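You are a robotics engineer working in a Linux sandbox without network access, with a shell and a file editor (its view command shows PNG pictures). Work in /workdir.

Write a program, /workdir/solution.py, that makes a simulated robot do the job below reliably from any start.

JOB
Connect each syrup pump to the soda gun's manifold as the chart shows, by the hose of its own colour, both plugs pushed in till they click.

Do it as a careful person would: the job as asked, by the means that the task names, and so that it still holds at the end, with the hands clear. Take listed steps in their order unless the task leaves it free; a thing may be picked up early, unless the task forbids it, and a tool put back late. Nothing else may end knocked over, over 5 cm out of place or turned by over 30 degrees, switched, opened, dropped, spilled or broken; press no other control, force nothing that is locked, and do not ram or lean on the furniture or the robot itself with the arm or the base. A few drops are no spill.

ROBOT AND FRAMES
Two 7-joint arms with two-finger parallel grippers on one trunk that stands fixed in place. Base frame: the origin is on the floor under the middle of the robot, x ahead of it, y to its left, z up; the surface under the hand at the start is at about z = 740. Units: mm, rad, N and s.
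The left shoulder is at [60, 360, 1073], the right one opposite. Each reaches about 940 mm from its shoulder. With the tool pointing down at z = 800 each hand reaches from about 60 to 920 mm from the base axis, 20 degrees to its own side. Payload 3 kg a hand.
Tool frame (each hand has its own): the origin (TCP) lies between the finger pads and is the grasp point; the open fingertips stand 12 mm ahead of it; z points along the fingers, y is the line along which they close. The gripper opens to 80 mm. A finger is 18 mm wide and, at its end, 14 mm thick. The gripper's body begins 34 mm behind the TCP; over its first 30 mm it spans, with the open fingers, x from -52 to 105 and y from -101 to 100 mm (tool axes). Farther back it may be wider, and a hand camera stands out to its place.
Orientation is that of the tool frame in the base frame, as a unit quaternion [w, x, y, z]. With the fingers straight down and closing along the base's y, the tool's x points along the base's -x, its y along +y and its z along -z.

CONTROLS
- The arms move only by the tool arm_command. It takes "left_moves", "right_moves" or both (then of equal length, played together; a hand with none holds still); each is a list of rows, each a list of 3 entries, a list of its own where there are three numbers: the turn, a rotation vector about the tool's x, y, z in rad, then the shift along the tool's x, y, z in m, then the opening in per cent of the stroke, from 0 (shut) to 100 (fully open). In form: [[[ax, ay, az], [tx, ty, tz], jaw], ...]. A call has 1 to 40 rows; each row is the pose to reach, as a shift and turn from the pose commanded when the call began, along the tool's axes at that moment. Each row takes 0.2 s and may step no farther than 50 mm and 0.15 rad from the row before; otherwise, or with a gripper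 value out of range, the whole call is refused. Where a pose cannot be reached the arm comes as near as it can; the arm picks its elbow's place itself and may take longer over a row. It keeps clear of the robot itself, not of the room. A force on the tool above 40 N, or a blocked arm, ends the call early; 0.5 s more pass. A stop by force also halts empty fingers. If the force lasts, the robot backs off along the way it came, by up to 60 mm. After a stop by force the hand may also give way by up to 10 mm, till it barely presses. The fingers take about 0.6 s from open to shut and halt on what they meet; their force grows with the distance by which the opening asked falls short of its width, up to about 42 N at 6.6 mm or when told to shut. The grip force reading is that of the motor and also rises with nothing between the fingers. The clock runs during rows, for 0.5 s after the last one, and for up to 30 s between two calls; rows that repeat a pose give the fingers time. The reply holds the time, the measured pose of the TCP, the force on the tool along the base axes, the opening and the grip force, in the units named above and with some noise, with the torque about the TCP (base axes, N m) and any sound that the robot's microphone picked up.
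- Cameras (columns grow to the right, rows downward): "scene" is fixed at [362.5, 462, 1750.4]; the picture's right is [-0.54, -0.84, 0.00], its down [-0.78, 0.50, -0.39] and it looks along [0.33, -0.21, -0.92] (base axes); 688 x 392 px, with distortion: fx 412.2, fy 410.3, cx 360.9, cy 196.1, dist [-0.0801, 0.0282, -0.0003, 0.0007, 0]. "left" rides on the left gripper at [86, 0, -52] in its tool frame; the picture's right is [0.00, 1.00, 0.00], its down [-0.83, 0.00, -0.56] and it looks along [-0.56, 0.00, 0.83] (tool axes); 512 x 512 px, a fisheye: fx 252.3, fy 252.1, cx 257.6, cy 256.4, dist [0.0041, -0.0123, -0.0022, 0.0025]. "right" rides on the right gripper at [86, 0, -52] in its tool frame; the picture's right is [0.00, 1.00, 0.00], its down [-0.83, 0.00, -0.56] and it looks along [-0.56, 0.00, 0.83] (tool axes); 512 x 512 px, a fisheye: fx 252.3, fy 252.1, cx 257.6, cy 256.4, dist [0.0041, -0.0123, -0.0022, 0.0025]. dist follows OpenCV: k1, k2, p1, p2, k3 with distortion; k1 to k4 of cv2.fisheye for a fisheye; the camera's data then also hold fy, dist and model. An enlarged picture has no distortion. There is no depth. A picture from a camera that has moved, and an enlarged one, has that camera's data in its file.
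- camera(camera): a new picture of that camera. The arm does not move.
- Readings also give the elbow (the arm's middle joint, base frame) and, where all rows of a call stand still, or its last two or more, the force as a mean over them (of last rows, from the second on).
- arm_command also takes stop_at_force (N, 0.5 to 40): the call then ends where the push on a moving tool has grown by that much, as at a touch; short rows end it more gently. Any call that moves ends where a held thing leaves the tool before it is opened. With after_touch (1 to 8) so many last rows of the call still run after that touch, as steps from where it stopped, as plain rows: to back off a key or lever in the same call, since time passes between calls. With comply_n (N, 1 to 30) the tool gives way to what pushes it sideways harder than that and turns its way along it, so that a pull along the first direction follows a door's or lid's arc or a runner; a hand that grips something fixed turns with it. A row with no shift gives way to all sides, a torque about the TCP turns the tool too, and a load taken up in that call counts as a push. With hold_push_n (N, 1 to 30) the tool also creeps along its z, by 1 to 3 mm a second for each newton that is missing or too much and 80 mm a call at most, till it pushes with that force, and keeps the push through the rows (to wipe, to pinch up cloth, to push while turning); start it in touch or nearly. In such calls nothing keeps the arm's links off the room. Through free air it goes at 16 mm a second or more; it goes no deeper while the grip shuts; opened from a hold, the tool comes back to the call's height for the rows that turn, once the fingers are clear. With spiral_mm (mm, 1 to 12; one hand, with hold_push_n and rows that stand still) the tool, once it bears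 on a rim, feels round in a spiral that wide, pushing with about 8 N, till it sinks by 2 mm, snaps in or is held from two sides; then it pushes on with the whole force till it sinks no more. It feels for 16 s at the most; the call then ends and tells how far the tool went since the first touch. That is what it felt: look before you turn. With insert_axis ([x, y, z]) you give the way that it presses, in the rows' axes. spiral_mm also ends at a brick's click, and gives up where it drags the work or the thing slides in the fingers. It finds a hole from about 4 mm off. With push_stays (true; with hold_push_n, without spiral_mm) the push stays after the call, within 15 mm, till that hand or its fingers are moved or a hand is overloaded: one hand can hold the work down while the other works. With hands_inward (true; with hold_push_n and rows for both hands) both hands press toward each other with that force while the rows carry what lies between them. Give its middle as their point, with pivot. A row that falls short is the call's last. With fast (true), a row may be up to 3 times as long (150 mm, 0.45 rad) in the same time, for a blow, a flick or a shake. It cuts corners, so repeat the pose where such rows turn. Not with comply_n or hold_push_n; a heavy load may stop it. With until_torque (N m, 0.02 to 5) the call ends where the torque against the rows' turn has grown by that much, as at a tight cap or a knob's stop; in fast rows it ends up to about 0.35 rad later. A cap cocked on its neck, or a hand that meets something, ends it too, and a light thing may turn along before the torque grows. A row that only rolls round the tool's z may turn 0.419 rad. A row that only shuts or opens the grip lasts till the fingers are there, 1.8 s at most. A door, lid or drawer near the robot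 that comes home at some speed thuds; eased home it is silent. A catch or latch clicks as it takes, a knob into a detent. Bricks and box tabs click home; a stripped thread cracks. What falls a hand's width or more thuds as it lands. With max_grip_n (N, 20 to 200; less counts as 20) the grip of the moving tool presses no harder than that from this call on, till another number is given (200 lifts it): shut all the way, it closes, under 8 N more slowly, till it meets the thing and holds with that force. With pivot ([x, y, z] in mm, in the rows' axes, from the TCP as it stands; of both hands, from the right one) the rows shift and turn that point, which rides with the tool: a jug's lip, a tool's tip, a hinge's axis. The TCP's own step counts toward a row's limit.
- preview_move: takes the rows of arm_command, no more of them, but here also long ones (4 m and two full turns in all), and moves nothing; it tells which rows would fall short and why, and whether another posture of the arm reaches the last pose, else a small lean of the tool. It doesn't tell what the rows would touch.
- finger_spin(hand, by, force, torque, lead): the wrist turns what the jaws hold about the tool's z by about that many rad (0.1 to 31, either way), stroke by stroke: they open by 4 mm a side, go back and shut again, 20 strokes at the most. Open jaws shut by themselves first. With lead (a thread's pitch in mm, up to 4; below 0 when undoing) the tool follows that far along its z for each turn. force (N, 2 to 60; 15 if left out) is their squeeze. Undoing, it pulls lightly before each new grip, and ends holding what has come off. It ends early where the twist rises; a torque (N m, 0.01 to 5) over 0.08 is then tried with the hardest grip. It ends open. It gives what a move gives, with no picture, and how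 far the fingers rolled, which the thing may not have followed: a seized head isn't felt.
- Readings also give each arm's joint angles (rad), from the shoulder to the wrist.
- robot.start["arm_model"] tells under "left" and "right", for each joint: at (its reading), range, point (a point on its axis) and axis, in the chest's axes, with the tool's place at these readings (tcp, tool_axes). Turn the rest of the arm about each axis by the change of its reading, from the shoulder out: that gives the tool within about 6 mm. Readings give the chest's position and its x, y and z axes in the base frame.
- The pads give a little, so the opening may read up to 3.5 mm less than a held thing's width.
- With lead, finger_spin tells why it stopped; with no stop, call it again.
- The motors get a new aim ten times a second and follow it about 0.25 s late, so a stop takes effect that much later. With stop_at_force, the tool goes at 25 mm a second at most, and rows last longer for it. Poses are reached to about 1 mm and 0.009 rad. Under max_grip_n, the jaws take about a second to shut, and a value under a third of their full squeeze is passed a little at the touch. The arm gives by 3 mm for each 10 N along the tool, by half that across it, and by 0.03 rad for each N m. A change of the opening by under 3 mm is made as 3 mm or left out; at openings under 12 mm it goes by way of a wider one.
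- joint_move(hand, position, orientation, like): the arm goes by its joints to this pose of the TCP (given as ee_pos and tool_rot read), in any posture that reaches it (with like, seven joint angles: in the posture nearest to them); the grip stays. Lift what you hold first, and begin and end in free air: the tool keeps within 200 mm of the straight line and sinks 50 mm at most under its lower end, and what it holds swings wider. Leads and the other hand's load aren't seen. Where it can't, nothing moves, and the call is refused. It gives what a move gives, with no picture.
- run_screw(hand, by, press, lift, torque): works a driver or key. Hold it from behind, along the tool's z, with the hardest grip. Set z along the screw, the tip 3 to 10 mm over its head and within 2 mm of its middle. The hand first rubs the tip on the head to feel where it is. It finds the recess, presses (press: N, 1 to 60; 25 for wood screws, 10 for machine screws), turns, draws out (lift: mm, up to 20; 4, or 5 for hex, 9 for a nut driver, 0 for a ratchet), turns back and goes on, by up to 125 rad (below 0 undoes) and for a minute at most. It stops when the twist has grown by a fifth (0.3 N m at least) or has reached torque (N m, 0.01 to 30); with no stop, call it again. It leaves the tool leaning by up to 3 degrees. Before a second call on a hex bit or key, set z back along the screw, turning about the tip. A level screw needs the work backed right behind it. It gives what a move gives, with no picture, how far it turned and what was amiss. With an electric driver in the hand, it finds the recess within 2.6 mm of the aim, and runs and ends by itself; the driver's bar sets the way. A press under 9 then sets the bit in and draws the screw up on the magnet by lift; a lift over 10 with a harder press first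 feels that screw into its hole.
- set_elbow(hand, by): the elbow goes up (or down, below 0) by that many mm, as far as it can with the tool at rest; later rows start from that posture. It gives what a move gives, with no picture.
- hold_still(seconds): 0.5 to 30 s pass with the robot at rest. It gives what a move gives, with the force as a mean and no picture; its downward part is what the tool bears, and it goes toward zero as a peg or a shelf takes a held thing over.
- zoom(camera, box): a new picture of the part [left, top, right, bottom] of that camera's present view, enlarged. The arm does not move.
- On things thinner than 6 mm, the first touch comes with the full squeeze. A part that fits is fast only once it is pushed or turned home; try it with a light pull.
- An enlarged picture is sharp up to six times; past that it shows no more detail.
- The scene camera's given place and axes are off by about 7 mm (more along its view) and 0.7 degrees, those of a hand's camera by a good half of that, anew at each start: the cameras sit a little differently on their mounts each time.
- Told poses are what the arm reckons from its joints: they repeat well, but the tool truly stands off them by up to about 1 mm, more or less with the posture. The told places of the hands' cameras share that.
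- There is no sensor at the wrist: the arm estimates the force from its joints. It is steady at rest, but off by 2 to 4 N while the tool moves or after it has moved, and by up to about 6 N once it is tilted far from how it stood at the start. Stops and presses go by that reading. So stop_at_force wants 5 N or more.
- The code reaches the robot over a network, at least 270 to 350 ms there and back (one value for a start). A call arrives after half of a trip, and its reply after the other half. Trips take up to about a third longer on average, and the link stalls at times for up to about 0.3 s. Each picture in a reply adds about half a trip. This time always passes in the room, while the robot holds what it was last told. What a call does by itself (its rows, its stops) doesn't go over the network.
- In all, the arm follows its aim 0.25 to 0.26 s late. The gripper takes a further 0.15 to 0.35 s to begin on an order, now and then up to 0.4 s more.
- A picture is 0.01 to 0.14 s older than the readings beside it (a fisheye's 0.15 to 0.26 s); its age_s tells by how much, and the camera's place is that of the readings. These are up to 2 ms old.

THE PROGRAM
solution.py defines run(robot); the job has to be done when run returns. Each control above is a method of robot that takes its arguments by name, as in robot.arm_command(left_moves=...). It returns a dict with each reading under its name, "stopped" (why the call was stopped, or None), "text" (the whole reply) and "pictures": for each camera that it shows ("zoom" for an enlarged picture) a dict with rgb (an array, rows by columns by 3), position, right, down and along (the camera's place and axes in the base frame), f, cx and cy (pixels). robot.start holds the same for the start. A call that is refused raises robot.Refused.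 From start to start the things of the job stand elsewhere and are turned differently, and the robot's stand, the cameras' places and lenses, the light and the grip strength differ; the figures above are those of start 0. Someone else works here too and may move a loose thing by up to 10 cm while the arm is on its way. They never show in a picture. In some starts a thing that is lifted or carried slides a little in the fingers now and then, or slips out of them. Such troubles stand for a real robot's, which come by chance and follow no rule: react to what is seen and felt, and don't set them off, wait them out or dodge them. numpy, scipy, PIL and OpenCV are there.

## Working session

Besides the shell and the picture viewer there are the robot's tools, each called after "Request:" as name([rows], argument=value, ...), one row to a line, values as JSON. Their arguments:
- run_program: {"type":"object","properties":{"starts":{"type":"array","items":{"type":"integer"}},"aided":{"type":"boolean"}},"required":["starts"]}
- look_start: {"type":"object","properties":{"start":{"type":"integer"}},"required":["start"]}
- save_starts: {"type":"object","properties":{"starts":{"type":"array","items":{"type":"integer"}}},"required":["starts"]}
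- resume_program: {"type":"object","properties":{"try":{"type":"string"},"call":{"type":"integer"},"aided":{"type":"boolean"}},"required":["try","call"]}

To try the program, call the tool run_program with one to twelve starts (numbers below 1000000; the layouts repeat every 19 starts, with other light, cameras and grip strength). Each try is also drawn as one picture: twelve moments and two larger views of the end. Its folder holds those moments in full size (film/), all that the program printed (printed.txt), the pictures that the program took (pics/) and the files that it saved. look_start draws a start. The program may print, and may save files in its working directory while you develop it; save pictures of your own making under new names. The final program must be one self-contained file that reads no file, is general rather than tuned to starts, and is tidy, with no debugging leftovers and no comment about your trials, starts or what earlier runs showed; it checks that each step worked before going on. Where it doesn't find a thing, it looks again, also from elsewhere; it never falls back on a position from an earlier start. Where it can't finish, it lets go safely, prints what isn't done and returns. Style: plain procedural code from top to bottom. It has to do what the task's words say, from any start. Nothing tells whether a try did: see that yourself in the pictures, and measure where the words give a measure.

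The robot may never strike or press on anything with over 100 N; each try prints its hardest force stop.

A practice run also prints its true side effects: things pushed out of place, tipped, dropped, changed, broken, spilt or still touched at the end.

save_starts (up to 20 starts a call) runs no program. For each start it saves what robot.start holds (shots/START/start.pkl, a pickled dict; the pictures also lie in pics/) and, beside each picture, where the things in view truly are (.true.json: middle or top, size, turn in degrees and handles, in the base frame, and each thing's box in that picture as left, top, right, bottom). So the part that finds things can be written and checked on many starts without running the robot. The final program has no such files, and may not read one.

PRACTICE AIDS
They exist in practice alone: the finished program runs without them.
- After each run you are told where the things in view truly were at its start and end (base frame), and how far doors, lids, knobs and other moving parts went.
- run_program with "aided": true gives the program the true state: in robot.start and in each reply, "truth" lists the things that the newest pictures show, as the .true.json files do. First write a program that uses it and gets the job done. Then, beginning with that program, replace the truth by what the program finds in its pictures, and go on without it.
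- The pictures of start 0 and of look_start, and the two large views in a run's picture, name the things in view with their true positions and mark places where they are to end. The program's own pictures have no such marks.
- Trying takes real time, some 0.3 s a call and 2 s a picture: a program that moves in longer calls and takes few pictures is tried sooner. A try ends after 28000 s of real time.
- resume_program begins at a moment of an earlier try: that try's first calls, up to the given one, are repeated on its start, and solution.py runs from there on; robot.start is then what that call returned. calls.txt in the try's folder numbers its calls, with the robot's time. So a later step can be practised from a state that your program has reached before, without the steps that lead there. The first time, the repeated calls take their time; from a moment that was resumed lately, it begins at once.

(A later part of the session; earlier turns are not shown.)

```bash
cd /workdir && cat src/c_table.py
```

```text
# ---------------------------------------------------------------- the counter, seen from above
# Maps have 1 mm cells; their first axis is x (job['xs']) and their second y (job['ys']).

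def cell(job, points):
    return tuple(np.clip(np.round(points[..., k] - job[axis][0]).astype(int), 0, len(job[axis]) - 1)
                 for k, axis in enumerate(('xs', 'ys')))


def overview(job, variant=0):
    """Two views that cover the counter; each variant takes them from somewhat other places."""
    back, left, height = ((120, 0, 240), (150, -35, 270), (95, 20, 215))[variant % 3]
    ys = (min(job['rows'][0, 1] + left, job['wall'] - 170), job['rows'][1, 1] - 25 + left)
    stations = [(np.array([job['face'] - back, y, job['table'] + height]), orientation(0, -20)) for y in ys]
    stations.sort(key=lambda station: abs(station[0][1] - pose(job)[0][1]))
    travel(job, stations)
    return [view_from(job, station) for station in stations]


def top_view(job, views, height):
    grid = level_grid(job['xs'], job['ys'], job['table'] + height)
    weights = np.exp([-abs(job['ys'] - view['at'][1]) / 8 for view in views])
    weights = (weights / weights.sum(0))[:, None, :, None]
    return (weights * [sample(view, grid) for view in views]).sum(0).astype(np.float32)


def measure_counter(job, views):
    """Find the wood's tint, the front edge, the wall, the boxes and what else stands about."""
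    rows = job['rows']
    xs = job['xs'] = round(job['face']) + np.arange(-420, 40.0)
    ys = job['ys'] = np.arange(round(rows[1, 1]) - 310, round(rows[0, 1]) + 260.0)
    image = top_view(job, views, 0)
    deep, wide = (xs > job['face'] - 250) & (xs < job['face'] - 30), (ys > rows[1, 1] - 80) & (ys < rows[0, 1] + 90)
    job['wood'] = np.median(tint(image[deep][:, wide]).reshape(-1, 2), 0)
    grey = paint(image, job['wood'])['grey']
    woody = np.median(np.log(image[:, wide, 0] + 3) - grey[:, wide], 1)
    job['front'] = xs[(ndimage.gaussian_filter1d(woody, 1.5, order=1) * (xs < job['face'] - 150)).argmax()]
    rise = ndimage.gaussian_filter1d(np.median(grey[deep], 0), 2, order=1) * (ys > rows[0, 1] + 90)
    job['wall'] = max(ys[rise.argmax()] + 2, row_points(rows[0])[0, 1] + 100)
    job['boxes'] = np.zeros(grey.shape, bool)
    for x, y, _, spacing in rows:
        job['boxes'][np.ix_(xs > x - 3, abs(ys - y) < 2.5 * spacing + 7)] = True
    job['counter'] = (xs > job['front'])[:, None] & (xs < job['face'] + 25)[:, None] & (ys < job['wall'] - 5) & ~job['boxes']


def stamp(job, heights, at, yaw, back, ahead, half_width, height):
    """Raise a map to this height over a rectangle that lies along the heading."""
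    along, across = heading(yaw), heading(yaw + 90)
    corners = np.array([at + a * along + b * half_width * across for a, b in ((-back, 1), (ahead, 1), (ahead, -1), (-back, -1))])
    area = cv2.fillConvexPoly(np.zeros(heights.shape, np.uint8), np.c_[cell(job, corners)[::-1]].astype(np.int32), 1)
    heights[area > 0] = np.maximum(heights[area > 0], height)


def band(job, path, width):
    """The cells along a path."""
    line = np.c_[cell(job, path)[::-1]].astype(np.int32)
    return cv2.polylines(np.zeros(job['counter'].shape, np.uint8), [line], False, 1, width) > 0


def plug_candidates(job, share):
    """The places and axes that look most like a plug's body."""
    a, b = np.mgrid[-26:27:2, -26:27:2]
    share = cv2.GaussianBlur(share, (0, 0), 0.6)[::2, ::2]
    yaws, responses = np.arange(0, 180, 10), []
    for cos, sin, _ in map(heading, yaws):
        along, across = abs(a * cos + b * sin), abs(b * cos - a * sin)
        flanks = (along < 14) * ramp(across, 3, 4) * ramp(across, 8, 7)
        core = (along < 14) * ramp(across, 4, 3)
        beside = (along < 20) * ramp(across, 11, 12) * ramp(across, 16, 15)
        kernel = 0.8 * flanks / flanks.sum() + 0.2 * core / core.sum() - 0.6 * beside / beside.sum()
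        responses.append(cv2.filter2D(share, -1, kernel.astype(np.float32)))
    best, which, plugs = np.max(responses, 0), np.argmax(responses, 0), []
    while len(plugs) < 5 and best.max() > 0.45:
        i, j = np.unravel_index(best.argmax(), best.shape)
        plugs.append(dict(at=np.array([job['xs'][2 * i], job['ys'][2 * j], job['table'] + PLUG_RADIUS]),
                          yaw=float(yaws[which[i, j]]), score=float(best[i, j])))
        best[max(i - 15, 0):i + 16, max(j - 15, 0):j + 16] = 0
    return plugs


def hose_paths(job, own, others, points):
    """The cheapest way between each two points: along the colour, else under other hoses."""
    cost = (1 + (1 - cv2.GaussianBlur(own, (0, 0), 1.5)) * np.where(others > 0.4, 4, 30))[::2, ::2]
    height, width = cost.shape
    index = np.arange(cost.size).reshape(cost.shape)
    starts, ends, costs = [], [], []
    for down, right in ((0, 1), (1, 0), (1, 1), (1, -1)):
        starts.append(index[:height - down, max(0, -right):width - max(0, right)].ravel())
        ends.append(starts[-1] + down * width + right)
        costs.append((cost.flat[starts[-1]] + cost.flat[ends[-1]]) * np.hypot(down, right))
    graph = sparse.csr_matrix((np.concatenate(costs), (np.concatenate(starts), np.concatenate(ends))), (cost.size,) * 2)
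    nodes = [index[tuple(k // 2 for k in cell(job, point))] for point in points]
    towards = dijkstra(graph, directed=False, indices=nodes, return_predecessors=True)[1]
    paths = {}
    for first, last in zip(*np.triu_indices(len(nodes), 1)):
        chain = [nodes[first]]
        while chain[-1] != nodes[last]:
            chain.append(towards[last, chain[-1]])
        i, j = np.divmod(chain, width)
        paths[first, last] = ndimage.uniform_filter1d(np.c_[job['xs'][2 * i], job['ys'][2 * j]], 5, 0, mode='nearest')
    return paths


def path_lengths(path):
    return np.r_[0, np.linalg.norm(np.diff(path, axis=0), axis=1).cumsum()]


def fit_plug(job, view, plug):
    """Refine a lying plug's place and heading by its outline as this camera would see it."""
    offsets = np.arange(-50, 50.1, 0.5)
    at, eye = plug['at'], view['at']
    share = paint(sample(view, level_grid(at[0] + offsets, at[1] + offsets, at[2])), job['wood'], 0.5)[plug['colour']]

    def outline(yaw, radius, start, end):
        angles = (np.arange(8) + 0.5) * np.pi / 4
        ring = 1.08 * radius * (np.outer(np.cos(angles), heading(yaw + 90)) + np.outer(np.sin(angles), UP))
        points = np.vstack([at + ring + along * heading(yaw) for along in (start, end)])
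        points = eye + (points - eye) * ((at[2] - eye[2]) / (points[:, 2:] - eye[2]))
        hull = cv2.convexHull(np.round((points - at + 50)[:, 1::-1] * 32).astype(np.int32))
        return cv2.fillConvexPoly(np.zeros(share.shape, np.uint8), hull, 1, shift=4)
    turns, scores = np.arange(-15, 16, 3), []
    for yaw in plug['yaw'] + turns:
        body = outline(yaw, PLUG_RADIUS, -PLUG_HALF, PLUG_HALF)
        bare = 1 - (outline(yaw, 5, -PLUG_HALF - 10, -PLUG_HALF) | outline(yaw, 4, PLUG_HALF, PLUG_HALF + STEM) & ~body)
        rim = cv2.dilate(body, cv2.getStructuringElement(cv2.MORPH_ELLIPSE, (13, 13))) - body
        kernel = (body * 1.0 - rim) * bare / (body * bare).sum()
        scores.append(cv2.matchTemplate(share, kernel[20:-20, 20:-20].astype(np.float32), cv2.TM_CCORR))
    tops = np.max(scores, (1, 2))
    i, j = peak(scores[tops.argmax()])
    turn = np.average(turns, weights=np.clip(tops - tops.max() + 0.02, 0, None))
    return dict(plug, at=at + [i / 2 - 10, j / 2 - 10, 0], yaw=(plug['yaw'] + turn + 180) % 360 - 180, score=tops.max())


def find_hose(job, views, colour, low, high):
    """The lying plugs of a hose, each with its side and the hose's way from it."""
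    free = [side for side in (0, 1) if (colour, side) not in job['plugged']]
    others = np.max([low[other] for other in COLOURS if other != colour], 0)
    plugs = plug_candidates(job, high[colour])
    if not plugs:
        return []

    def unseen(path):
        return (np.maximum(low[colour], others)[cell(job, path)] < 0.3).sum()
    if len(free) == 2:
        paths = hose_paths(job, low[colour], others, [plug['at'] for plug in plugs])
        doubts = {pair: unseen(path) / 40 + abs(path_lengths(path)[-1] - HOSE_SPAN) / 150
                  - sum(plugs[k]['score'] for k in pair) for pair, path in paths.items()}
        if doubts and min(doubts.values()) < 0:
            pair = min(doubts, key=doubts.get)
            ends = [dict(plugs[pair[0]], path=paths[pair]), dict(plugs[pair[1]], path=paths[pair][::-1])]
            ends.sort(key=lambda plug: -plug['at'][1])
            return [face_plug(job, views, dict(plug, colour=colour, side=side)) for side, plug in enumerate(ends)]
        parts, count = ndimage.label(ndimage.binary_dilation(low[colour] > 0.5, iterations=3))
        i, j = np.nonzero(parts == 1 + np.bincount(parts[parts > 0] - 1, minlength=1).argmax())
        if not len(i):
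            return []
        anchor = np.array([job['xs'][i[len(i) // 2]], job['ys'][j[len(i) // 2]]])
    else:
        anchor = job['sockets'][colour, 1 - free[0]] - 10 * AHEAD
    paths = hose_paths(job, low[colour], others, [anchor] + [plug['at'] for plug in plugs])
    doubts = [unseen(paths[0, k + 1]) / 60 - path_lengths(paths[0, k + 1])[-1] / 1000 - plug['score'] for k, plug in enumerate(plugs)]
    best = int(np.argmin(doubts))
    side = free[0] if len(free) == 1 else int(plugs[best]['at'][1] < anchor[1])
    plug = face_plug(job, views, dict(plugs[best], colour=colour, side=side, path=paths[0, best + 1][::-1]))
    return [plug] if plug['score'] > 0.5 else []


def face_plug(job, views, plug):
    """The plug heading away from its hose, and measured in the nearer view."""
    behind = plug['path'][min(20, len(plug['path']) - 1)]
    if (plug['at'][:2] - behind) @ heading(plug['yaw'])[:2] < 0:
        plug = dict(plug, yaw=plug['yaw'] - 180)
    return fit_plug(job, min(views, key=lambda view: abs(view['at'][1] - plug['at'][1])), plug)


def read_counter(job, views):
    """The lying plugs, and height maps of what is fixed and of each hose."""
    arch = HOSE_HEIGHT / 2 + (job['rows'][0, 2] - job['table'] - HOSE_HEIGHT / 2) * ramp(job['face'] - job['xs'], 190, 50)
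    low, high, aloft = [{name: share * job['counter'] for name, share in paint(top_view(job, views, height), job['wood']).items()}
                        for height in (HOSE_HEIGHT / 2, PLUG_RADIUS, arch[:, None])]
    scene = dict(plugs=[], hoses={}, under={})
    for colour in COLOURS:
        if (colour, 0) in job['plugged'] and (colour, 1) in job['plugged']:
            others = np.max([aloft[other] for other in COLOURS if other != colour], 0)
            path = hose_paths(job, aloft[colour], others, [job['sockets'][colour, side] - 45 * AHEAD for side in (0, 1)])[0, 1]
            scene['hoses'][colour] = band(job, path, 11) * 20.0
            continue
        plugs = find_hose(job, views, colour, low, high)
        seen = ndimage.binary_opening(low[colour] > 0.5, np.ones((3, 3)))
        heights = HOSE_HEIGHT * (seen & band(job, plugs[0]['path'], 15) if plugs else seen)
        for plug in plugs:
            stamp(job, heights, plug['at'], plug['yaw'], PLUG_HALF + 11, PLUG_HALF + STEM + 1, 6, 13.5)
            stamp(job, heights, plug['at'], plug['yaw'], PLUG_HALF + 1, PLUG_HALF + 1, PLUG_RADIUS + 1, 2 * PLUG_RADIUS)
        scene['plugs'] += plugs
        scene['hoses'][colour] = heights
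    loose = {plug['colour']: plug['path'] for plug in scene['plugs']}
    for colour, path in loose.items():
        along = cell(job, path[15:-15])
        covers = [((low[other][along] > 0.5) & (low[colour][along] < 0.3)).sum() for other in loose if other != colour]
        scene['under'][colour] = sum(covers)
    scene['fixed'] = fixed_heights(job, low['grey'] * (ndimage.maximum_filter(scene['hoses']['white'], 9) <= HOSE_HEIGHT))
    return scene


def fixed_heights(job, grey):
    xs, ys = job['xs'], job['ys']
    things = cv2.morphologyEx((grey > 0.35).astype(np.uint8), cv2.MORPH_OPEN, cv2.getStructuringElement(cv2.MORPH_ELLIPSE, (21, 21)))
    things[:, ys > job['rows'][1, 1] - 130] = 0
    heights = ndimage.maximum_filter(things, 15) * np.where(xs > job['face'] - 25, 110.0, 60.0)[:, None]
    heights[xs > job['face'] + 25] = np.where((ys < job['rows'][1, 1] - 108) & (ys > job['rows'][1, 1] - 215), 30, 112)
    heights[job['boxes']] = 112
    heights[:, ys > job['wall'] - 6] = 1000
    for key in job['plugged']:
        stamp(job, heights, job['sockets'][key], 0, 46, 0, 12, job['sockets'][key][2] - job['table'] + 10)
    return heights


def survey(job):
    """Look at the counter; from other places too while a plug is missing."""
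    missing = 2 * len(COLOURS) - len(job['plugged'])
    scenes = []
    for variant in range(3):
        scenes.append(read_counter(job, overview(job, variant + job['setbacks'])))
        if sum(plug['score'] > 0.5 for plug in scenes[-1]['plugs']) == missing:
            break
    return max(scenes, key=lambda scene: sum(plug['score'] for plug in scene['plugs']))
```

```bash
cd /workdir && cat src/d_plan.py
```

```text
# ---------------------------------------------------------------- room for the hand

def hand_points(opening):
    """Points on the underside and flanks of the fingers, the gripper, its camera and the wrist."""
    points = [(x, side * (opening / 2 + y), z) for z, thickness in ((12, 14), (2, 14), (-7, 14), (-16, 20), (-25, 25))
              for x in np.linspace(-9, 9, 5) for y in np.linspace(0, thickness, 5) for side in (1, -1)]
    points += [(x, y, z) for z, half in ((-35, 19), (-60, 22), (-85, 25), (-110, 27))
               for x in (-half, 0, half) for y in np.linspace(-102, 102, 25)]
    points += [(x, y, z) for x in (-35, -52) for y in (-22, 0, 22) for z in (-48, -88)]
    points += [(x, y, z) for x, z in ((50, -62), (75, -60), (97, -50), (112, -68)) for y in (-15, 0, 15)]
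    points += [70 * heading(angle) - 200 * UP for angle in range(0, 360, 30)]
    return np.array(points, float)


OPEN_HAND, SHUT_HAND = hand_points(GRIP_OPENING), hand_points(0)


def overlap(job, heights, station, hand=OPEN_HAND):
    """How far the hand at this station would have to rise to be clear of a height map."""
    points = station[0] + hand @ station[1].T
    return (heights[cell(job, points)] + job['table'] - points[:, 2]).max()


def way_is_clear(job, heights, start, end, hand=OPEN_HAND):
    return all(overlap(job, heights, (start[0] + part * (end[0] - start[0]), (start, end)[round(part)][1]), hand) <= 0
               for part in np.linspace(0, 1, 8))


def obstacles(scene, own, margin):
    """The height map of everything but one hose, widened by a margin."""
    hoses = np.max([heights for colour, heights in scene['hoses'].items() if colour != own], 0)
    return np.maximum(scene['fixed'], ndimage.maximum_filter(hoses, 2 * margin + 1))


def fingertip_drop(pitch):
    """How far the lowest edge of a finger lies below the TCP."""
    return 12 * np.cos(np.radians(pitch)) + 9 * abs(np.sin(np.radians(pitch)))


def grip_station(plug, pitch=PITCH, roll=0.0, along=0.0, lift=0.0):
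    """The hand round a lying plug, with the fingertips 1 mm plus the lift over the counter."""
    upward = -orientation(plug['yaw'], 0, roll)[:, 2]
    above = fingertip_drop(pitch) + 1 + lift - PLUG_RADIUS
    at = plug['at'] + (along - GRIP_BACK * pitch / PITCH) * heading(plug['yaw']) + above * upward / upward[2]
    return at, orientation(plug['yaw'], pitch, roll)


def light_grip(job, heights, plug):
    """The arguments of grip_station that get the most hold on a plug; None if there is no room."""
    choices = []
    for pitch, roll, along in product((0, PITCH, -12), (0, 12, -12), (0, 7, -7)):
        lift = max(0, overlap(job, heights, grip_station(plug, pitch, roll, along)) + 0.5)
        if lift <= LIGHT_GRIP - abs(roll) / 6:
            choices.append((lift + abs(pitch) / 20 + abs(roll) / 3 + abs(along) / 3, pitch, roll, along, lift))
    return min(choices)[1:] if choices else None


def depth(job, point):
    """How far a point lies in front of the boxes."""
    return job['face'] - point[0]


def outward(plug):
    return 1 if plug['side'] == 0 else -1


def half_plugged(job, plug):
    return (plug['colour'], 1 - plug['side']) in job['plugged']


def free_place(job, scene, plug, lane, grip):
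    """The nearest place, from this lane on, where the plug lies flat and can be gripped fully."""
    heights = obstacles(scene, plug['colour'], 4)
    anchor = plug['path'][min(110, len(plug['path']) - 1)]
    pulls = (0, 15, -15) if half_plugged(job, plug) else (0, 20, 40, 60)

    def bearing(point):
        return np.degrees(np.arctan2(point[1] - anchor[1], point[0] - anchor[0]))
    choices = []
    for x, pull in product(np.arange(job['face'] - lane, job['front'] + 24, -4), pulls):
        at = np.array([x, plug['at'][1] + pull * outward(plug), plug['at'][2]])
        place = dict(plug, at=at, yaw=plug['yaw'] + bearing(at) - bearing(plug['at']))
        distance = np.linalg.norm(at - plug['at'])
        if distance < 14 or not way_is_clear(job, scene['fixed'], *(grip_station(p, *grip[:3], 20) for p in (plug, place))):
            continue
        bed = heights[cell(job, at + np.outer(np.arange(-30, 31, 3), heading(place['yaw'])))]
        crossed = heights[cell(job, np.linspace(plug['at'], at, 40))] > 0
        tight = max(bed.max(), overlap(job, heights, grip_station(place)) - FULL_GRIP, 0)
        if tight < 15:
            choices.append((distance + abs(pull) / 2 + 40 * (np.diff(crossed * 1) > 0).sum() + 200 * (tight > 0), len(choices), place))
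    return min(choices)[2] if choices else None


# ---------------------------------------------------------------- choosing a step
# A step is (what to do, the plug that it serves, where the fingers come down, further arguments).

def connect_steps(job, scene, plug):
    if overlap(job, obstacles(scene, plug['colour'], 1), grip_station(plug)) <= FULL_GRIP:
        yield connect, plug, plug['at'], ()


def shift_steps(job, scene, plug, lane):
    grip = light_grip(job, obstacles(scene, plug['colour'], 1), plug)
    place = grip and free_place(job, scene, plug, lane, grip)
    if place:
        yield shift, plug, plug['at'], (grip, place)


def rake_steps(job, scene, plug, lane):
    """Strokes that hook the hose from behind and draw it from the boxes; those near the plug first."""
    heights, axes, path = obstacles(scene, None, 1), orientation(0, PITCH), plug['path']
    slopes = np.gradient(ndimage.uniform_filter1d(path, 9, 0, mode='nearest'), axis=0)
    wanted = max(25, (lane - depth(job, plug['at'])) / 1.1)
    strokes = []
    for point, length, slope in list(zip(path, path_lengths(path), slopes))[::2]:
        goal = min(depth(job, point) + wanted, max(lane + 35, depth(job, point) + 60), job['face'] - job['front'] - 30)
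        if abs(slope[1]) < abs(slope[0]) or goal < depth(job, point) + 15:
            continue
        for behind in (15, 13, 18, 22, 27, 33, 40):
            start = np.array([point[0] + behind, point[1], job['table'] + fingertip_drop(PITCH) + 1.5])
            end = np.r_[job['face'] - goal + 10, start[1:]]
            if overlap(job, heights, (start, axes), SHUT_HAND) <= 0 and way_is_clear(job, scene['fixed'], (start, axes), (end, axes), SHUT_HAND):
                strokes.append((abs(length - 45) + 3 * abs(behind - 15), len(strokes), start, end))
                break
    for _, _, start, end in sorted(strokes):
        yield rake, plug, start, (start, end)


def room_steps(job, scene, plug, lane):
    yield from shift_steps(job, scene, plug, lane)
    yield from islice(rake_steps(job, scene, plug, lane), 0, 9, 4)


def least_lane(job, plug, first):
    """The depth that a plug must have, and the depth that it is taken to if it has not."""
    lane = FIRST_LANE if plug['colour'] == first and not job['plugged'] else LATER_LANE
    return lane - 14, lane


def crowded(job, scene, first):
    """(plug, lane) for those too near the boxes or in the way of such ones, the outermost first."""
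    moves = []
    for side in (0, 1):
        taken = 0
        for plug in sorted((p for p in scene['plugs'] if p['side'] == side), key=lambda p: depth(job, p['at'])):
            least, lane = least_lane(job, plug, first)
            lane = min(max(lane, taken + LANE_WIDTH), job['face'] - job['front'] - 28)
            if depth(job, plug['at']) < min(max(least, taken + 24), lane - 14):
                moves.append((plug, lane))
                taken = lane
    return sorted(moves, key=lambda item: -item[1])


def next_hose(job, scene):
    """The plugs of the hose to work on: one that is half done, else one that lies near and on top."""
    def lateness(colour):
        ends = [plug for plug in scene['plugs'] if plug['colour'] == colour]
        return (np.mean([depth(job, plug['at']) for plug in ends]) + 70 * (scene['under'][colour] > 2)
                + (len(ends) == 1) * (-1000 if half_plugged(job, ends[0]) else 1000))
    colour = min(sorted({plug['colour'] for plug in scene['plugs']}), key=lateness)
    return [plug for plug in scene['plugs'] if plug['colour'] == colour]


def trouble_after(job, scene, plug, other):
    """How awkwardly the other plug of a hose will lie once this one is plugged in."""
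    y = job['sockets'][plug['colour'], plug['side']][1] + outward(other) * BENT_SPAN
    after = dict(other, at=np.array([other['at'][0], y, other['at'][2]]), yaw=90 * outward(other))
    blocked = overlap(job, obstacles(scene, plug['colour'], 6), grip_station(after))
    pushed = max(0, outward(other) * (y - other['at'][1]))
    return pushed + 40 * (blocked > FULL_GRIP) + 100 * (blocked > LIGHT_GRIP) + 300 * (y > job['wall'] - 40)


def possible_steps(job, scene):
    """Every step that would help, the most useful first."""
    ends = next_hose(job, scene)
    colour = ends[0]['colour']
    if not half_plugged(job, ends[0]):
        for plug, lane in crowded(job, scene, colour):
            yield from room_steps(job, scene, plug, lane)
    if len(ends) == 2:
        troubles = [trouble_after(job, scene, *pair) for pair in (ends, ends[::-1])]
        ends = [ends[k] for k in np.argsort(troubles) if troubles[k] < min(troubles) + 100]
    for plug in ends:
        yield from connect_steps(job, scene, plug)
    for plug in ends:
        yield from shift_steps(job, scene, plug, least_lane(job, plug, colour)[1])
    for plug, other in product(ends, scene['plugs']):
        if (other['colour'] != colour and other['side'] == plug['side']
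                and overlap(job, scene['hoses'][other['colour']], grip_station(plug)) > FULL_GRIP):
            yield from room_steps(job, scene, other, max(LATER_LANE, depth(job, plug['at']) + LANE_WIDTH))
    for plug in ends:
        yield from rake_steps(job, scene, plug, least_lane(job, plug, colour)[1])
    for plug in scene['plugs']:
        yield from connect_steps(job, scene, plug)


def choose_step(job, scene):
    """The first step not yet tried at that spot; failing that, the one tried least."""
    repeats = []
    for step in possible_steps(job, scene):
        tries = sum(done[0] is step[0] and done[1]['colour'] == step[1]['colour']
                    and np.linalg.norm(done[2] - step[2]) < 10 for done in job['steps'])
        if not tries:
            return step
        repeats.append((tries, len(repeats), step))
    return min(repeats)[2] if repeats else None
```

```bash
cd /workdir && cat src/e_act.py; cat src/z_dev.py
```

```text
# ---------------------------------------------------------------- moving plugs and hoses

def come_down(job, station, opening):
    """Lower the hand gently; returns how far short of the station something stopped it."""
    at, axes = station
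    if move(job, [(at + 20 * UP, axes)], opening, 10, stop_at_force=12):
        move(job, [station], opening, 2.5, 1, stop_at_force=8)
    return pose(job)[0][2] - at[2]


def let_go(job, opening=GRIP_OPENING):
    set_fingers(job, opening)
    nudge(job, 70 * UP, opening)


def touch_counter(job, scene):
    """Feel the counter's height with the shut fingers, on a bare spot."""
    near = (job['xs'] < job['face'] - 70)[:, None] & (job['ys'] > job['rows'][1, 1]) & (job['ys'] < job['rows'][0, 1])
    room = ndimage.distance_transform_edt(job['counter'] & (obstacles(scene, None, 0) == 0)) * near
    i, j = np.unravel_index(room.argmax(), room.shape)
    at, axes = np.array([job['xs'][i], job['ys'][j], job['table'] + fingertip_drop(PITCH)]), orientation(0, PITCH)
    travel(job, [(at + 60 * UP, axes), (at, axes)])
    move(job, [(at + 60 * UP, axes), (at + 15 * UP, axes)], 0, rest=1)
    touched = not nudge(job, -30 * UP, 0, 1, stop_at_force=6)
    height = pose(job)[0][2] - fingertip_drop(PITCH)
    nudge(job, 70 * UP, 0)
    if not touched:
        raise RuntimeError('the counter is not where it should be')
    job['table'] = height


def pick_up(job, plug, grip, onward, slack):
    """Look at a plug again from close by and grip it; its place in the tool frame, or None."""
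    at, axes = grip_station(plug, *grip)
    travel(job, [(at + 80 * UP, axes), (at, axes)] + onward)
    seen = fit_plug(job, view_from(job, (at + 80 * UP, axes), GRIP_OPENING), plug)
    if seen['score'] < 0.45 or np.linalg.norm(seen['at'] - plug['at']) > 7:
        return None
    short = come_down(job, grip_station(seen, *grip), GRIP_OPENING)
    if short <= slack:
        set_fingers(job, 0)
        if holding(job):
            at, axes = pose(job)
            return axes.T @ (seen['at'] - at) * [1, 0, 1]
    let_go(job)
    return None


def put_down(job, place, pitch, offset):
    axes = orientation(place['yaw'], pitch)
    at = place['at'] - axes @ offset
    if move(job, [(at + 25 * UP, axes)], 0, 20) and holding(job):
        come_down(job, (at, axes), 0)
    held = holding(job)
    let_go(job)
    return held


def shift(job, plug, grip, place):
    """Lift a plug a little and lay it down at a better place."""
    offset = pick_up(job, plug, grip, [grip_station(place, grip[0])], LIGHT_GRIP + 1.5 - grip[3])
    if offset is None:
        return False
    nudge(job, 22 * UP, 0, 11)
    return put_down(job, place, grip[0], offset)


def rake(job, plug, start, end):
    """Set the shut fingers down behind a hose and draw them towards the robot."""
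    axes = orientation(0, PITCH)
    travel(job, [(start + 100 * UP, axes), (start, axes), (end, axes)])
    move(job, [(start + 100 * UP, axes)], 0, rest=1)
    landed = come_down(job, (start, axes), 0) < 2.5
    if landed:
        move(job, [(end, axes)], 0, 10, stop_at_force=10)
    at = pose(job)[0] + 3 * landed * AHEAD
    move(job, [(at, axes), (at + 100 * UP, axes)], 0)
    return landed


# ---------------------------------------------------------------- plugging in

def socket_station(job, key, offset, gap):
    """The hand with a plug's body this far from its socket; near the wall it leans away."""
    socket = job['sockets'][key]
    axes = orientation(0, PITCH, 10 if job['wall'] - socket[1] < 115 else 0)
    return socket - (PLUG_HALF + gap) * AHEAD - axes @ offset, axes


def way_to_socket(job, key, offset, start):
    """Up, clear of the wall, round to face the boxes, and down to just before the socket."""
    ready, axes = socket_station(job, key, offset, STEM + 10)

    def high(at, back=0.0, off_wall=0.0):
        return np.array([at[0] - back, min(at[1], job['wall'] - off_wall), job['table'] + 102])
    return [(high(start[0]), start[1]), (high(start[0], 0, 130), start[1]), (high(ready, 45, 130), axes),
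            (high(ready, 45), axes), (ready - 6 * AHEAD, axes), (ready, axes)]


def gap_left(job, key, offset):
    return socket_station(job, key, offset, 0)[0][0] - pose(job)[0][0]


def push_home(job, key, offset):
    """Push the held plug in, harder each time, feeling round if it bears on the rim; True at the click."""
    for force in (12, 28, 36):
        nudge(job, (gap_left(job, key, offset) + 14) * AHEAD, 0, 2, stop_at_force=force)
        if not heard(job, 'snap') and holding(job) and gap_left(job, key, offset) > STEM - 4:
            nudge(job, np.zeros(3), 0, rest=1, hold_push_n=14, spiral_mm=6, insert_axis=(pose(job)[1].T @ AHEAD).tolist())
        if heard(job, 'snap'):
            return True
        if not holding(job) or gap_left(job, key, offset) > STEM - 4:
            break
    return False


def leave_socket(job):
    set_fingers(job, GRIP_OPENING - 1)
    at, axes = pose(job)
    move(job, [(at + [-12, 0, 40], axes), (at + [-70, 0, 120], axes)], GRIP_OPENING - 1)


def press_again(job, key):
    """Take a new grip on a plug that sits in its socket and push; 'clicked', 'firm', or None if it is gone."""
    offset = orientation(0, PITCH).T @ [GRIP_BACK, 0, -GRIP_ABOVE]
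    at, axes = socket_station(job, key, offset, 5)
    if np.linalg.norm(pose(job)[0] - at) > 20:
        travel(job, [(at + 90 * UP, axes), (at, axes)])
        move(job, [(at + 90 * UP, axes)], GRIP_OPENING - 1)
        come_down(job, (at, axes), GRIP_OPENING - 1)
    for _ in range(2):
        set_fingers(job, GRIP_OPENING - 1)
        move(job, [(at, axes)], GRIP_OPENING - 1, 3, 1, stop_at_force=8)
        set_fingers(job, 0)
        if not holding(job):
            return None
        if push_home(job, key, offset):
            return 'clicked'
        if gap_left(job, key, offset) > 2:
            break
    return 'firm'


def connect(job, plug):
    """Pick a plug up and push it into its socket; if it will not click, lay it back."""
    key, start = (plug['colour'], plug['side']), grip_station(plug)
    offset = pick_up(job, plug, (), way_to_socket(job, key, start[1].T @ (plug['at'] - start[0]), start), 1.5)
    if offset is None:
        return False
    way = way_to_socket(job, key, offset, pose(job))
    if move(job, way, 0, 25, 1) and holding(job):
        clicked = push_home(job, key, offset)
        if not clicked and holding(job) and gap_left(job, key, offset) < STEM - 4:
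            clicked = press_again(job, key) == 'clicked'
        if clicked:
            job['plugged'].add(key)
            leave_socket(job)
            return True
        if holding(job):
            move(job, way[::-1], 0, 20)
    if holding(job):
        move(job, way[:1], 0, 20)
        put_down(job, plug, PITCH, offset)
    else:
        leave_socket(job)
    return False


def check_doubtful(job):
    """After the sound of a plug coming loose, make sure of every plug that was in."""
    for key in sorted(job['doubtful']):
        if not press_again(job, key):
            job['plugged'].discard(key)
        leave_socket(job)
        job['doubtful'].discard(key)


# ---------------------------------------------------------------- the job

def prepare(job):
    """Park the right hand, find the sockets, read the chart and measure the counter."""
    move(job, [(np.array([400.0, -420.0, 1080.0]), pose(job, 'right')[1])], WIDE, hand='right')
    find_sockets(job)
    views = overview(job)
    measure_counter(job, views)
    touch_counter(job, read_counter(job, views))
    read_chart(job)


def work(job):
    for _ in range(MOST_STEPS):
        check_doubtful(job)
        scene = survey(job)
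        if len(job['plugged']) == 2 * len(COLOURS) and not job['doubtful']:
            return
        step = choose_step(job, scene) if scene['plugs'] else None
        if step:
            action, plug, _, arguments = step
            job['steps'].append(step)
        if not step or not action(job, plug, *arguments):
            job['setbacks'] += 1


def stand_clear(job):
    """Lay down whatever is still held and lift the hand out of the way."""
    if holding(job):
        at, axes = pose(job)
        at[0] = min(at[0], job['face'] - LATER_LANE)
        move(job, [(at, axes)], 0, 20)
        come_down(job, (np.r_[at[:2], job['table'] + fingertip_drop(PITCH) + 1], axes), 0)
        let_go(job)
    at, axes = pose(job)
    move(job, [(np.r_[at[:2], max(at[2], job['table'] + 220)], axes)], GRIP_OPENING)


def run(robot):
    job = dict(robot=robot, now=robot.start, arm=robot.start['arm_model']['left'],
               chest=np.array(robot.start['chest position'], float), table=ROUGH_TABLE, face=630.0, wall=560.0,
               names={0: 'left', 1: 'right'}, plugged=set(), doubtful=set(), steps=[], setbacks=0)
    try:
        prepare(job)
        work(job)
    except (RuntimeError, robot.Refused) as trouble:
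        print('Stopped:', trouble)
    stand_clear(job)
    undone = [f"{colour} hose at its {job['names'][side]} end" for colour, side in product(COLOURS, (0, 1))
              if (colour, side) not in job['plugged'] - job['doubtful']]
    print('Not connected: ' + ', '.join(undone) if undone else 'All five hoses are connected.')


# ================================================================ DEV ONLY
import pickle as _pickle, time as _time, traceback as _tb
_LOG = open('log.txt', 'w')
_D = dict(events=[], truth=None)
def _log(*a): print(*a, file=_LOG, flush=True)
def _r(v, n=1): return np.round(np.asarray(v, float), n).tolist()
def _small(v):
    return dict(v, rgb=np.clip(v['rgb'], 0, 255).astype(np.uint8))
def _state(job):
    return {k: (set(v) if isinstance(v, set) else v) for k, v in job.items() if k in ('table','face','wall','plugged','doubtful','setbacks','mount','rows','wood','xs','ys','front','sockets','names','arm','chest')}
def _save(kind, job, **k):
    with open('ev.pkl', 'ab') as f: _pickle.dump(dict(kind=kind, n=_D.get('n', 0), time=job['now']['time'], state=_state(job), truth=_D['truth'], now={a: b for a, b in job['now'].items() if a not in ('pictures', 'truth', 'arm_model')}, **k), f)
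_call = call
def call(job, control, **a):
    r = _call(job, control, **a)
    _D['n'] = _D.get('n', 0) + 1
    ex = [l[:150] for l in r['text'].split('\n') if not l.startswith(('time', 'left_', 'right_', 'chest', 'right joints', 'left joints', 'truth'))]
    g = {k: v for k, v in a.items() if k in ('stop_at_force', 'spiral_mm', 'max_grip_n')}
    _log('  ', _D['n'], control[:5], list(g.values()) or '', 't', r['time'], r['left_ee_pos'], 'F', r['left_contact_force'], 'o', r['left_opening'], 'elb', round(r['left_elbow'][1]), ex or '')
    return r
def take_view(job):
    r = job['robot'].camera(camera='left')
    _D['n'] = _D.get('n', 0) + 1
    _D['truth'] = r.get('truth')
    picture = r['pictures']['left']
    v = dict(rgb=np.asarray(picture['rgb'], np.float32), at=np.array(picture['position'], float),
             axes=np.array([picture['right'], picture['down'], picture['along']], float),
             lens=(picture['f'], picture['fy'], picture['cx'], picture['cy']), dist=np.array(picture['dist']))
    _save('view', job, view=_small(v), who=[f.name for f in _tb.extract_stack()][-6:-1])
    return v
def _pl(job, p): return f"{p['colour'][0]}{p['side']}({depth(job, p['at']):.0f},{p['at'][1]:.0f},{p['yaw']:.0f},{p['score']:.2f})"
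def _wrap(name, before=None, after=None):
    f = globals()[name]
    def g(*a, **k):
        if before: before(*a, **k)
        r = f(*a, **k)
        if after: after(r, *a, **k)
        return r
    g.__name__ = name
    globals()[name] = g
_wrap('find_sockets', after=lambda r, job: _log('ROWS', _r(job['rows']), 'mount', _r(job['mount'], 3)))
_wrap('measure_counter', after=lambda r, job, v: _log('COUNTER front', job['front'], 'wall', job['wall'], 'wood', _r(job['wood'], 2)))
_wrap('touch_counter', after=lambda r, job, s: _log('TABLE', job['table']))
_wrap('read_chart', after=lambda r, job: _log('CHART', {k: _r(v[1], 0) for k, v in job['sockets'].items()}))
_wrap('read_counter', after=lambda r, job, v: _log('SCENE', ' '.join(_pl(job, p) for p in r['plugs']), {c[0]: int(n) for c, n in r['under'].items() if n}))
for _n in ('connect', 'shift', 'rake'):
    _wrap(_n, before=lambda job, plug, *a, _n=_n: _log('STEP', len(job['steps']), _n, _pl(job, plug), [(_pl(job, x) if isinstance(x, dict) else _r(x)) for x in a]),
          after=lambda r, *a: _log('  => OK' if r else '  => FAILED'))
_wrap('pick_up', after=lambda r, *a: _log('   offset', r if r is None else _r(r)))
_fit = fit_plug
def fit_plug(job, view, plug):
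    r = _fit(job, view, plug)
    if _tb.extract_stack()[-2].name == 'pick_up': _log('   hover', _pl(job, r), _r(r['at'] - plug['at']))
    return r
_wrap('push_home', before=lambda job, key, off: take_view(job), after=lambda r, job, key, off: _log('   push', r, 'gap', _r(gap_left(job, key, off))))
_run = run
def run(robot):
    try: _run(robot)
    except Exception:
        _log(_tb.format_exc()); print(_tb.format_exc()[-600:])
    import resource; _log('CPU', _time.process_time(), 'MB', resource.getrusage(resource.RUSAGE_SELF).ru_maxrss // 1024)
```

```bash
cd /workdir && cat ev.py sub.py u3.py u4.py u5.py sl.sh; ls runs; nproc; free -g
```

```text
import pickle, numpy as np
OFF={0:(0,0),1:(0,0),2:(-50,-50),3:(0,-50),4:(-100,0),5:(0,0),6:(-100,-50),7:(-50,50),8:(-100,-50),9:(-150,50),10:(-50,-50),11:(-100,0),12:(0,0),13:(0,-50),14:(-100,0),15:(-50,-50),16:(-100,50),17:(-50,0),18:(-50,-50)}
def load(run):
    out=[]
    with open(f'/workdir/runs/{run}/ev.pkl','rb') as f:
        while True:
            try: e=pickle.load(f)
            except EOFError: return out
            out.append(e)
def fl(v): return dict(v,rgb=v['rgb'].astype(np.float32))
def off(run): return np.array(OFF[int(run.split('start')[1])%19]+(0,),float)
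def mkjob(e):
    import prog as P
    job=dict(e['state'],now=e['now'],steps=[])
    if 'xs' in job:
        xs,ys=job['xs'],job['ys']
        job['boxes']=np.zeros((len(xs),len(ys)),bool)
        for x,y,_,sp in job['rows']: job['boxes'][np.ix_(xs>x-3,abs(ys-y)<2.5*sp+7)]=True
        job['counter']=(xs>job['front'])[:,None]&(xs<job['face']+25)[:,None]&(ys<job['wall']-5)&~job['boxes']
    return job
def sub(f,a,b):
    f='/workdir/src/'+f+'.py'
    s=open(f).read(); assert s.count(a)==1,(f,a,s.count(a)); open(f,'w').write(s.replace(a,b))
def subfn(f,name,new):
    import re
    f='/workdir/src/'+f+'.py'
    s=open(f).read(); i=s.index('def '+name+'(')
    m=re.search(r'\n\n\n(?=\S)',s[i:]); j=i+m.start() if m else len(s)
    open(f,'w').write(s[:i]+new.strip('\n')+(s[j:] if m else '\n'))
import sys; from ev import *; import prog as P, time, cv2, resource
from mont import mont
def surveys(E):
    ix=[i for i,e in enumerate(E) if 'overview' in e['who']]
    return [(ix[k],ix[k+1]) for k in range(2,len(ix)-1,2)]
def scene_of(E,pair):
    job=mkjob(E[pair[1]]); V=[P.remounted(fl(E[i]['view']),job['mount']) for i in pair]
    return job,V,P.read_counter(job,V)
def draw(job,V,sc):
    im=P.top_view(job,V,3.5)[:,:,::-1].clip(0,255).astype(np.uint8).copy()
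    H=np.max(list(sc['hoses'].values()),0)
    for M,c in ((sc['fixed']>0,(255,0,255)),(H>0,(255,255,0))):
        cs,_=cv2.findContours(M.astype(np.uint8),cv2.RETR_LIST,cv2.CHAIN_APPROX_NONE); cv2.drawContours(im,cs,-1,c,1)
    for p in sc['plugs']:
        a=P.cell(job,p['at']); b=P.cell(job,p['at']+40*P.heading(p['yaw']))
        cv2.line(im,(int(a[1]),int(a[0])),(int(b[1]),int(b[0])),(0,0,0),1)
    return im[::-1,::-1].copy()
if __name__=='__main__':
    E=load(sys.argv[1]); S=surveys(E); ims=[]; ids=eval(sys.argv[2]); print(len(S))
    for k in ids:
        t=time.time(); job,V,sc=scene_of(E,S[k]); 
        print(k,' '.join(f"{p['colour'][0]}{p['side']}({P.depth(job,p['at']):.0f},{p['at'][1]:.0f},{p['yaw']:.0f},{p['score']:.2f})" for p in sc['plugs']),round(time.time()-t,1))
        ims.append(draw(job,V,sc)[:400])
    mont(ims,2,'v/a.png',list(ids))
from ev import *; import prog as P, pickle, glob
np.set_printoptions(precision=2,suppress=True,linewidth=170)
data=[]
for run in ['011_start%d'%s for s in (0,1,2,4,9,10,14,18)]:
    E=load(run)
    for a,b in zip(E,E[1:]):
        job=mkjob(b); ja=dict(job,now=a['now']); jb=dict(job,now=b['now'])
        pa,pb=P.pose(ja),P.pose(jb); kind=None
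        if b['n']==a['n']+2 and ('overview' in b['who'] or 'calibrate' in b['who']): st=[pb]; kind=b['who'][-2][:4]
        elif 'pick_up' in a['who'] and b['who'][-1]=='<lambda>' and b['n']==a['n']+5:
            low=(pa[0]-[0,0,80],pa[1]); key=min(job['sockets'],key=lambda k:abs(job['sockets'][k][1]-pb[0][1]))
            st=[low]+P.way_to_socket(job,key,np.array([-.9,0,7.7]),low); kind='carry'
        if kind: data.append(dict(run=run,kind=kind,job={k:job[k] for k in ('arm','chest','wall','table','face')},q0=np.array(a['now']['left_joint angles']),q1=np.array(b['now']['left_joint angles']),st=st,e0=a['now']['left_elbow'],e1=b['now']['left_elbow']))
pickle.dump(data,open('moves.pkl','wb'))
for kind in ('over','view','g','cali','find','carry'):
    D=[d for d in data if d['kind']==kind]
    if not D: continue
    err=np.array([P.arm_chain(d['job'],P.follow(d['job'],d['q0'],d['st'])[-1])[2][3,1]-P.arm_chain(d['job'],d['q1'])[2][3,1] for d in D])
    print(kind,len(D),np.percentile(err,[0,10,50,90,100]))
    if kind=='carry':
        for d,e in list(zip(D,err))[::3]: print(d['run'][4:],d['q0'],d['q1'],round(d['e0'][1]),round(d['e1'][1]),round(e))
import sys; from ev import *; import prog as P, cv2
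from mont import mont
ims=[];lab=[]
for spec in sys.argv[1:]:
    run,ns=spec.split(':'); E=load(run)
    for n in eval(ns+','):
        e=min(E,key=lambda e:abs(e['n']-n)); im=e['view']['rgb'][:,:,::-1]
        job=mkjob(e); at,ax=P.pose(job)
        T=[t for t in e['truth'] or [] if t['name'].endswith('plug') and np.linalg.norm(np.array(t['centre'])-at)<25]
        print(run,e['n'],[(t['name'][:5],np.round(np.array(t['centre'])-at,1).tolist(),t['yaw']) for t in T])
        ims.append(cv2.resize(im[220:440,150:370],None,fx=2,fy=2,interpolation=cv2.INTER_CUBIC)); lab.append(run[4:]+' '+str(e['n']))
mont(ims,4,'v/a.png',lab)
#!/bin/bash
# compact log: steps only
grep -v '^   [0-9]' runs/$1/log.txt | grep -v '^   hover\|^   offset \[\|=> OK' | sed -E 's/,[01]\.[0-9]+\)/)/g' | cut -c1-${2:-200}
002_start0
003_start7
004_start3
005_start3
006_start1
007_start0
007_start10
007_start13
007_start15
007_start18
007_start2
007_start4
007_start6
007_start8
007_start9
008_start3
009_start3
010_start3
011_start0
011_start1
011_start10
011_start14
011_start18
011_start2
011_start4
011_start6
011_start9
2
               total        used        free      shared  buff/cache   available
Mem:               3           0           2           0           0           3
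Swap:              0           0           0
```

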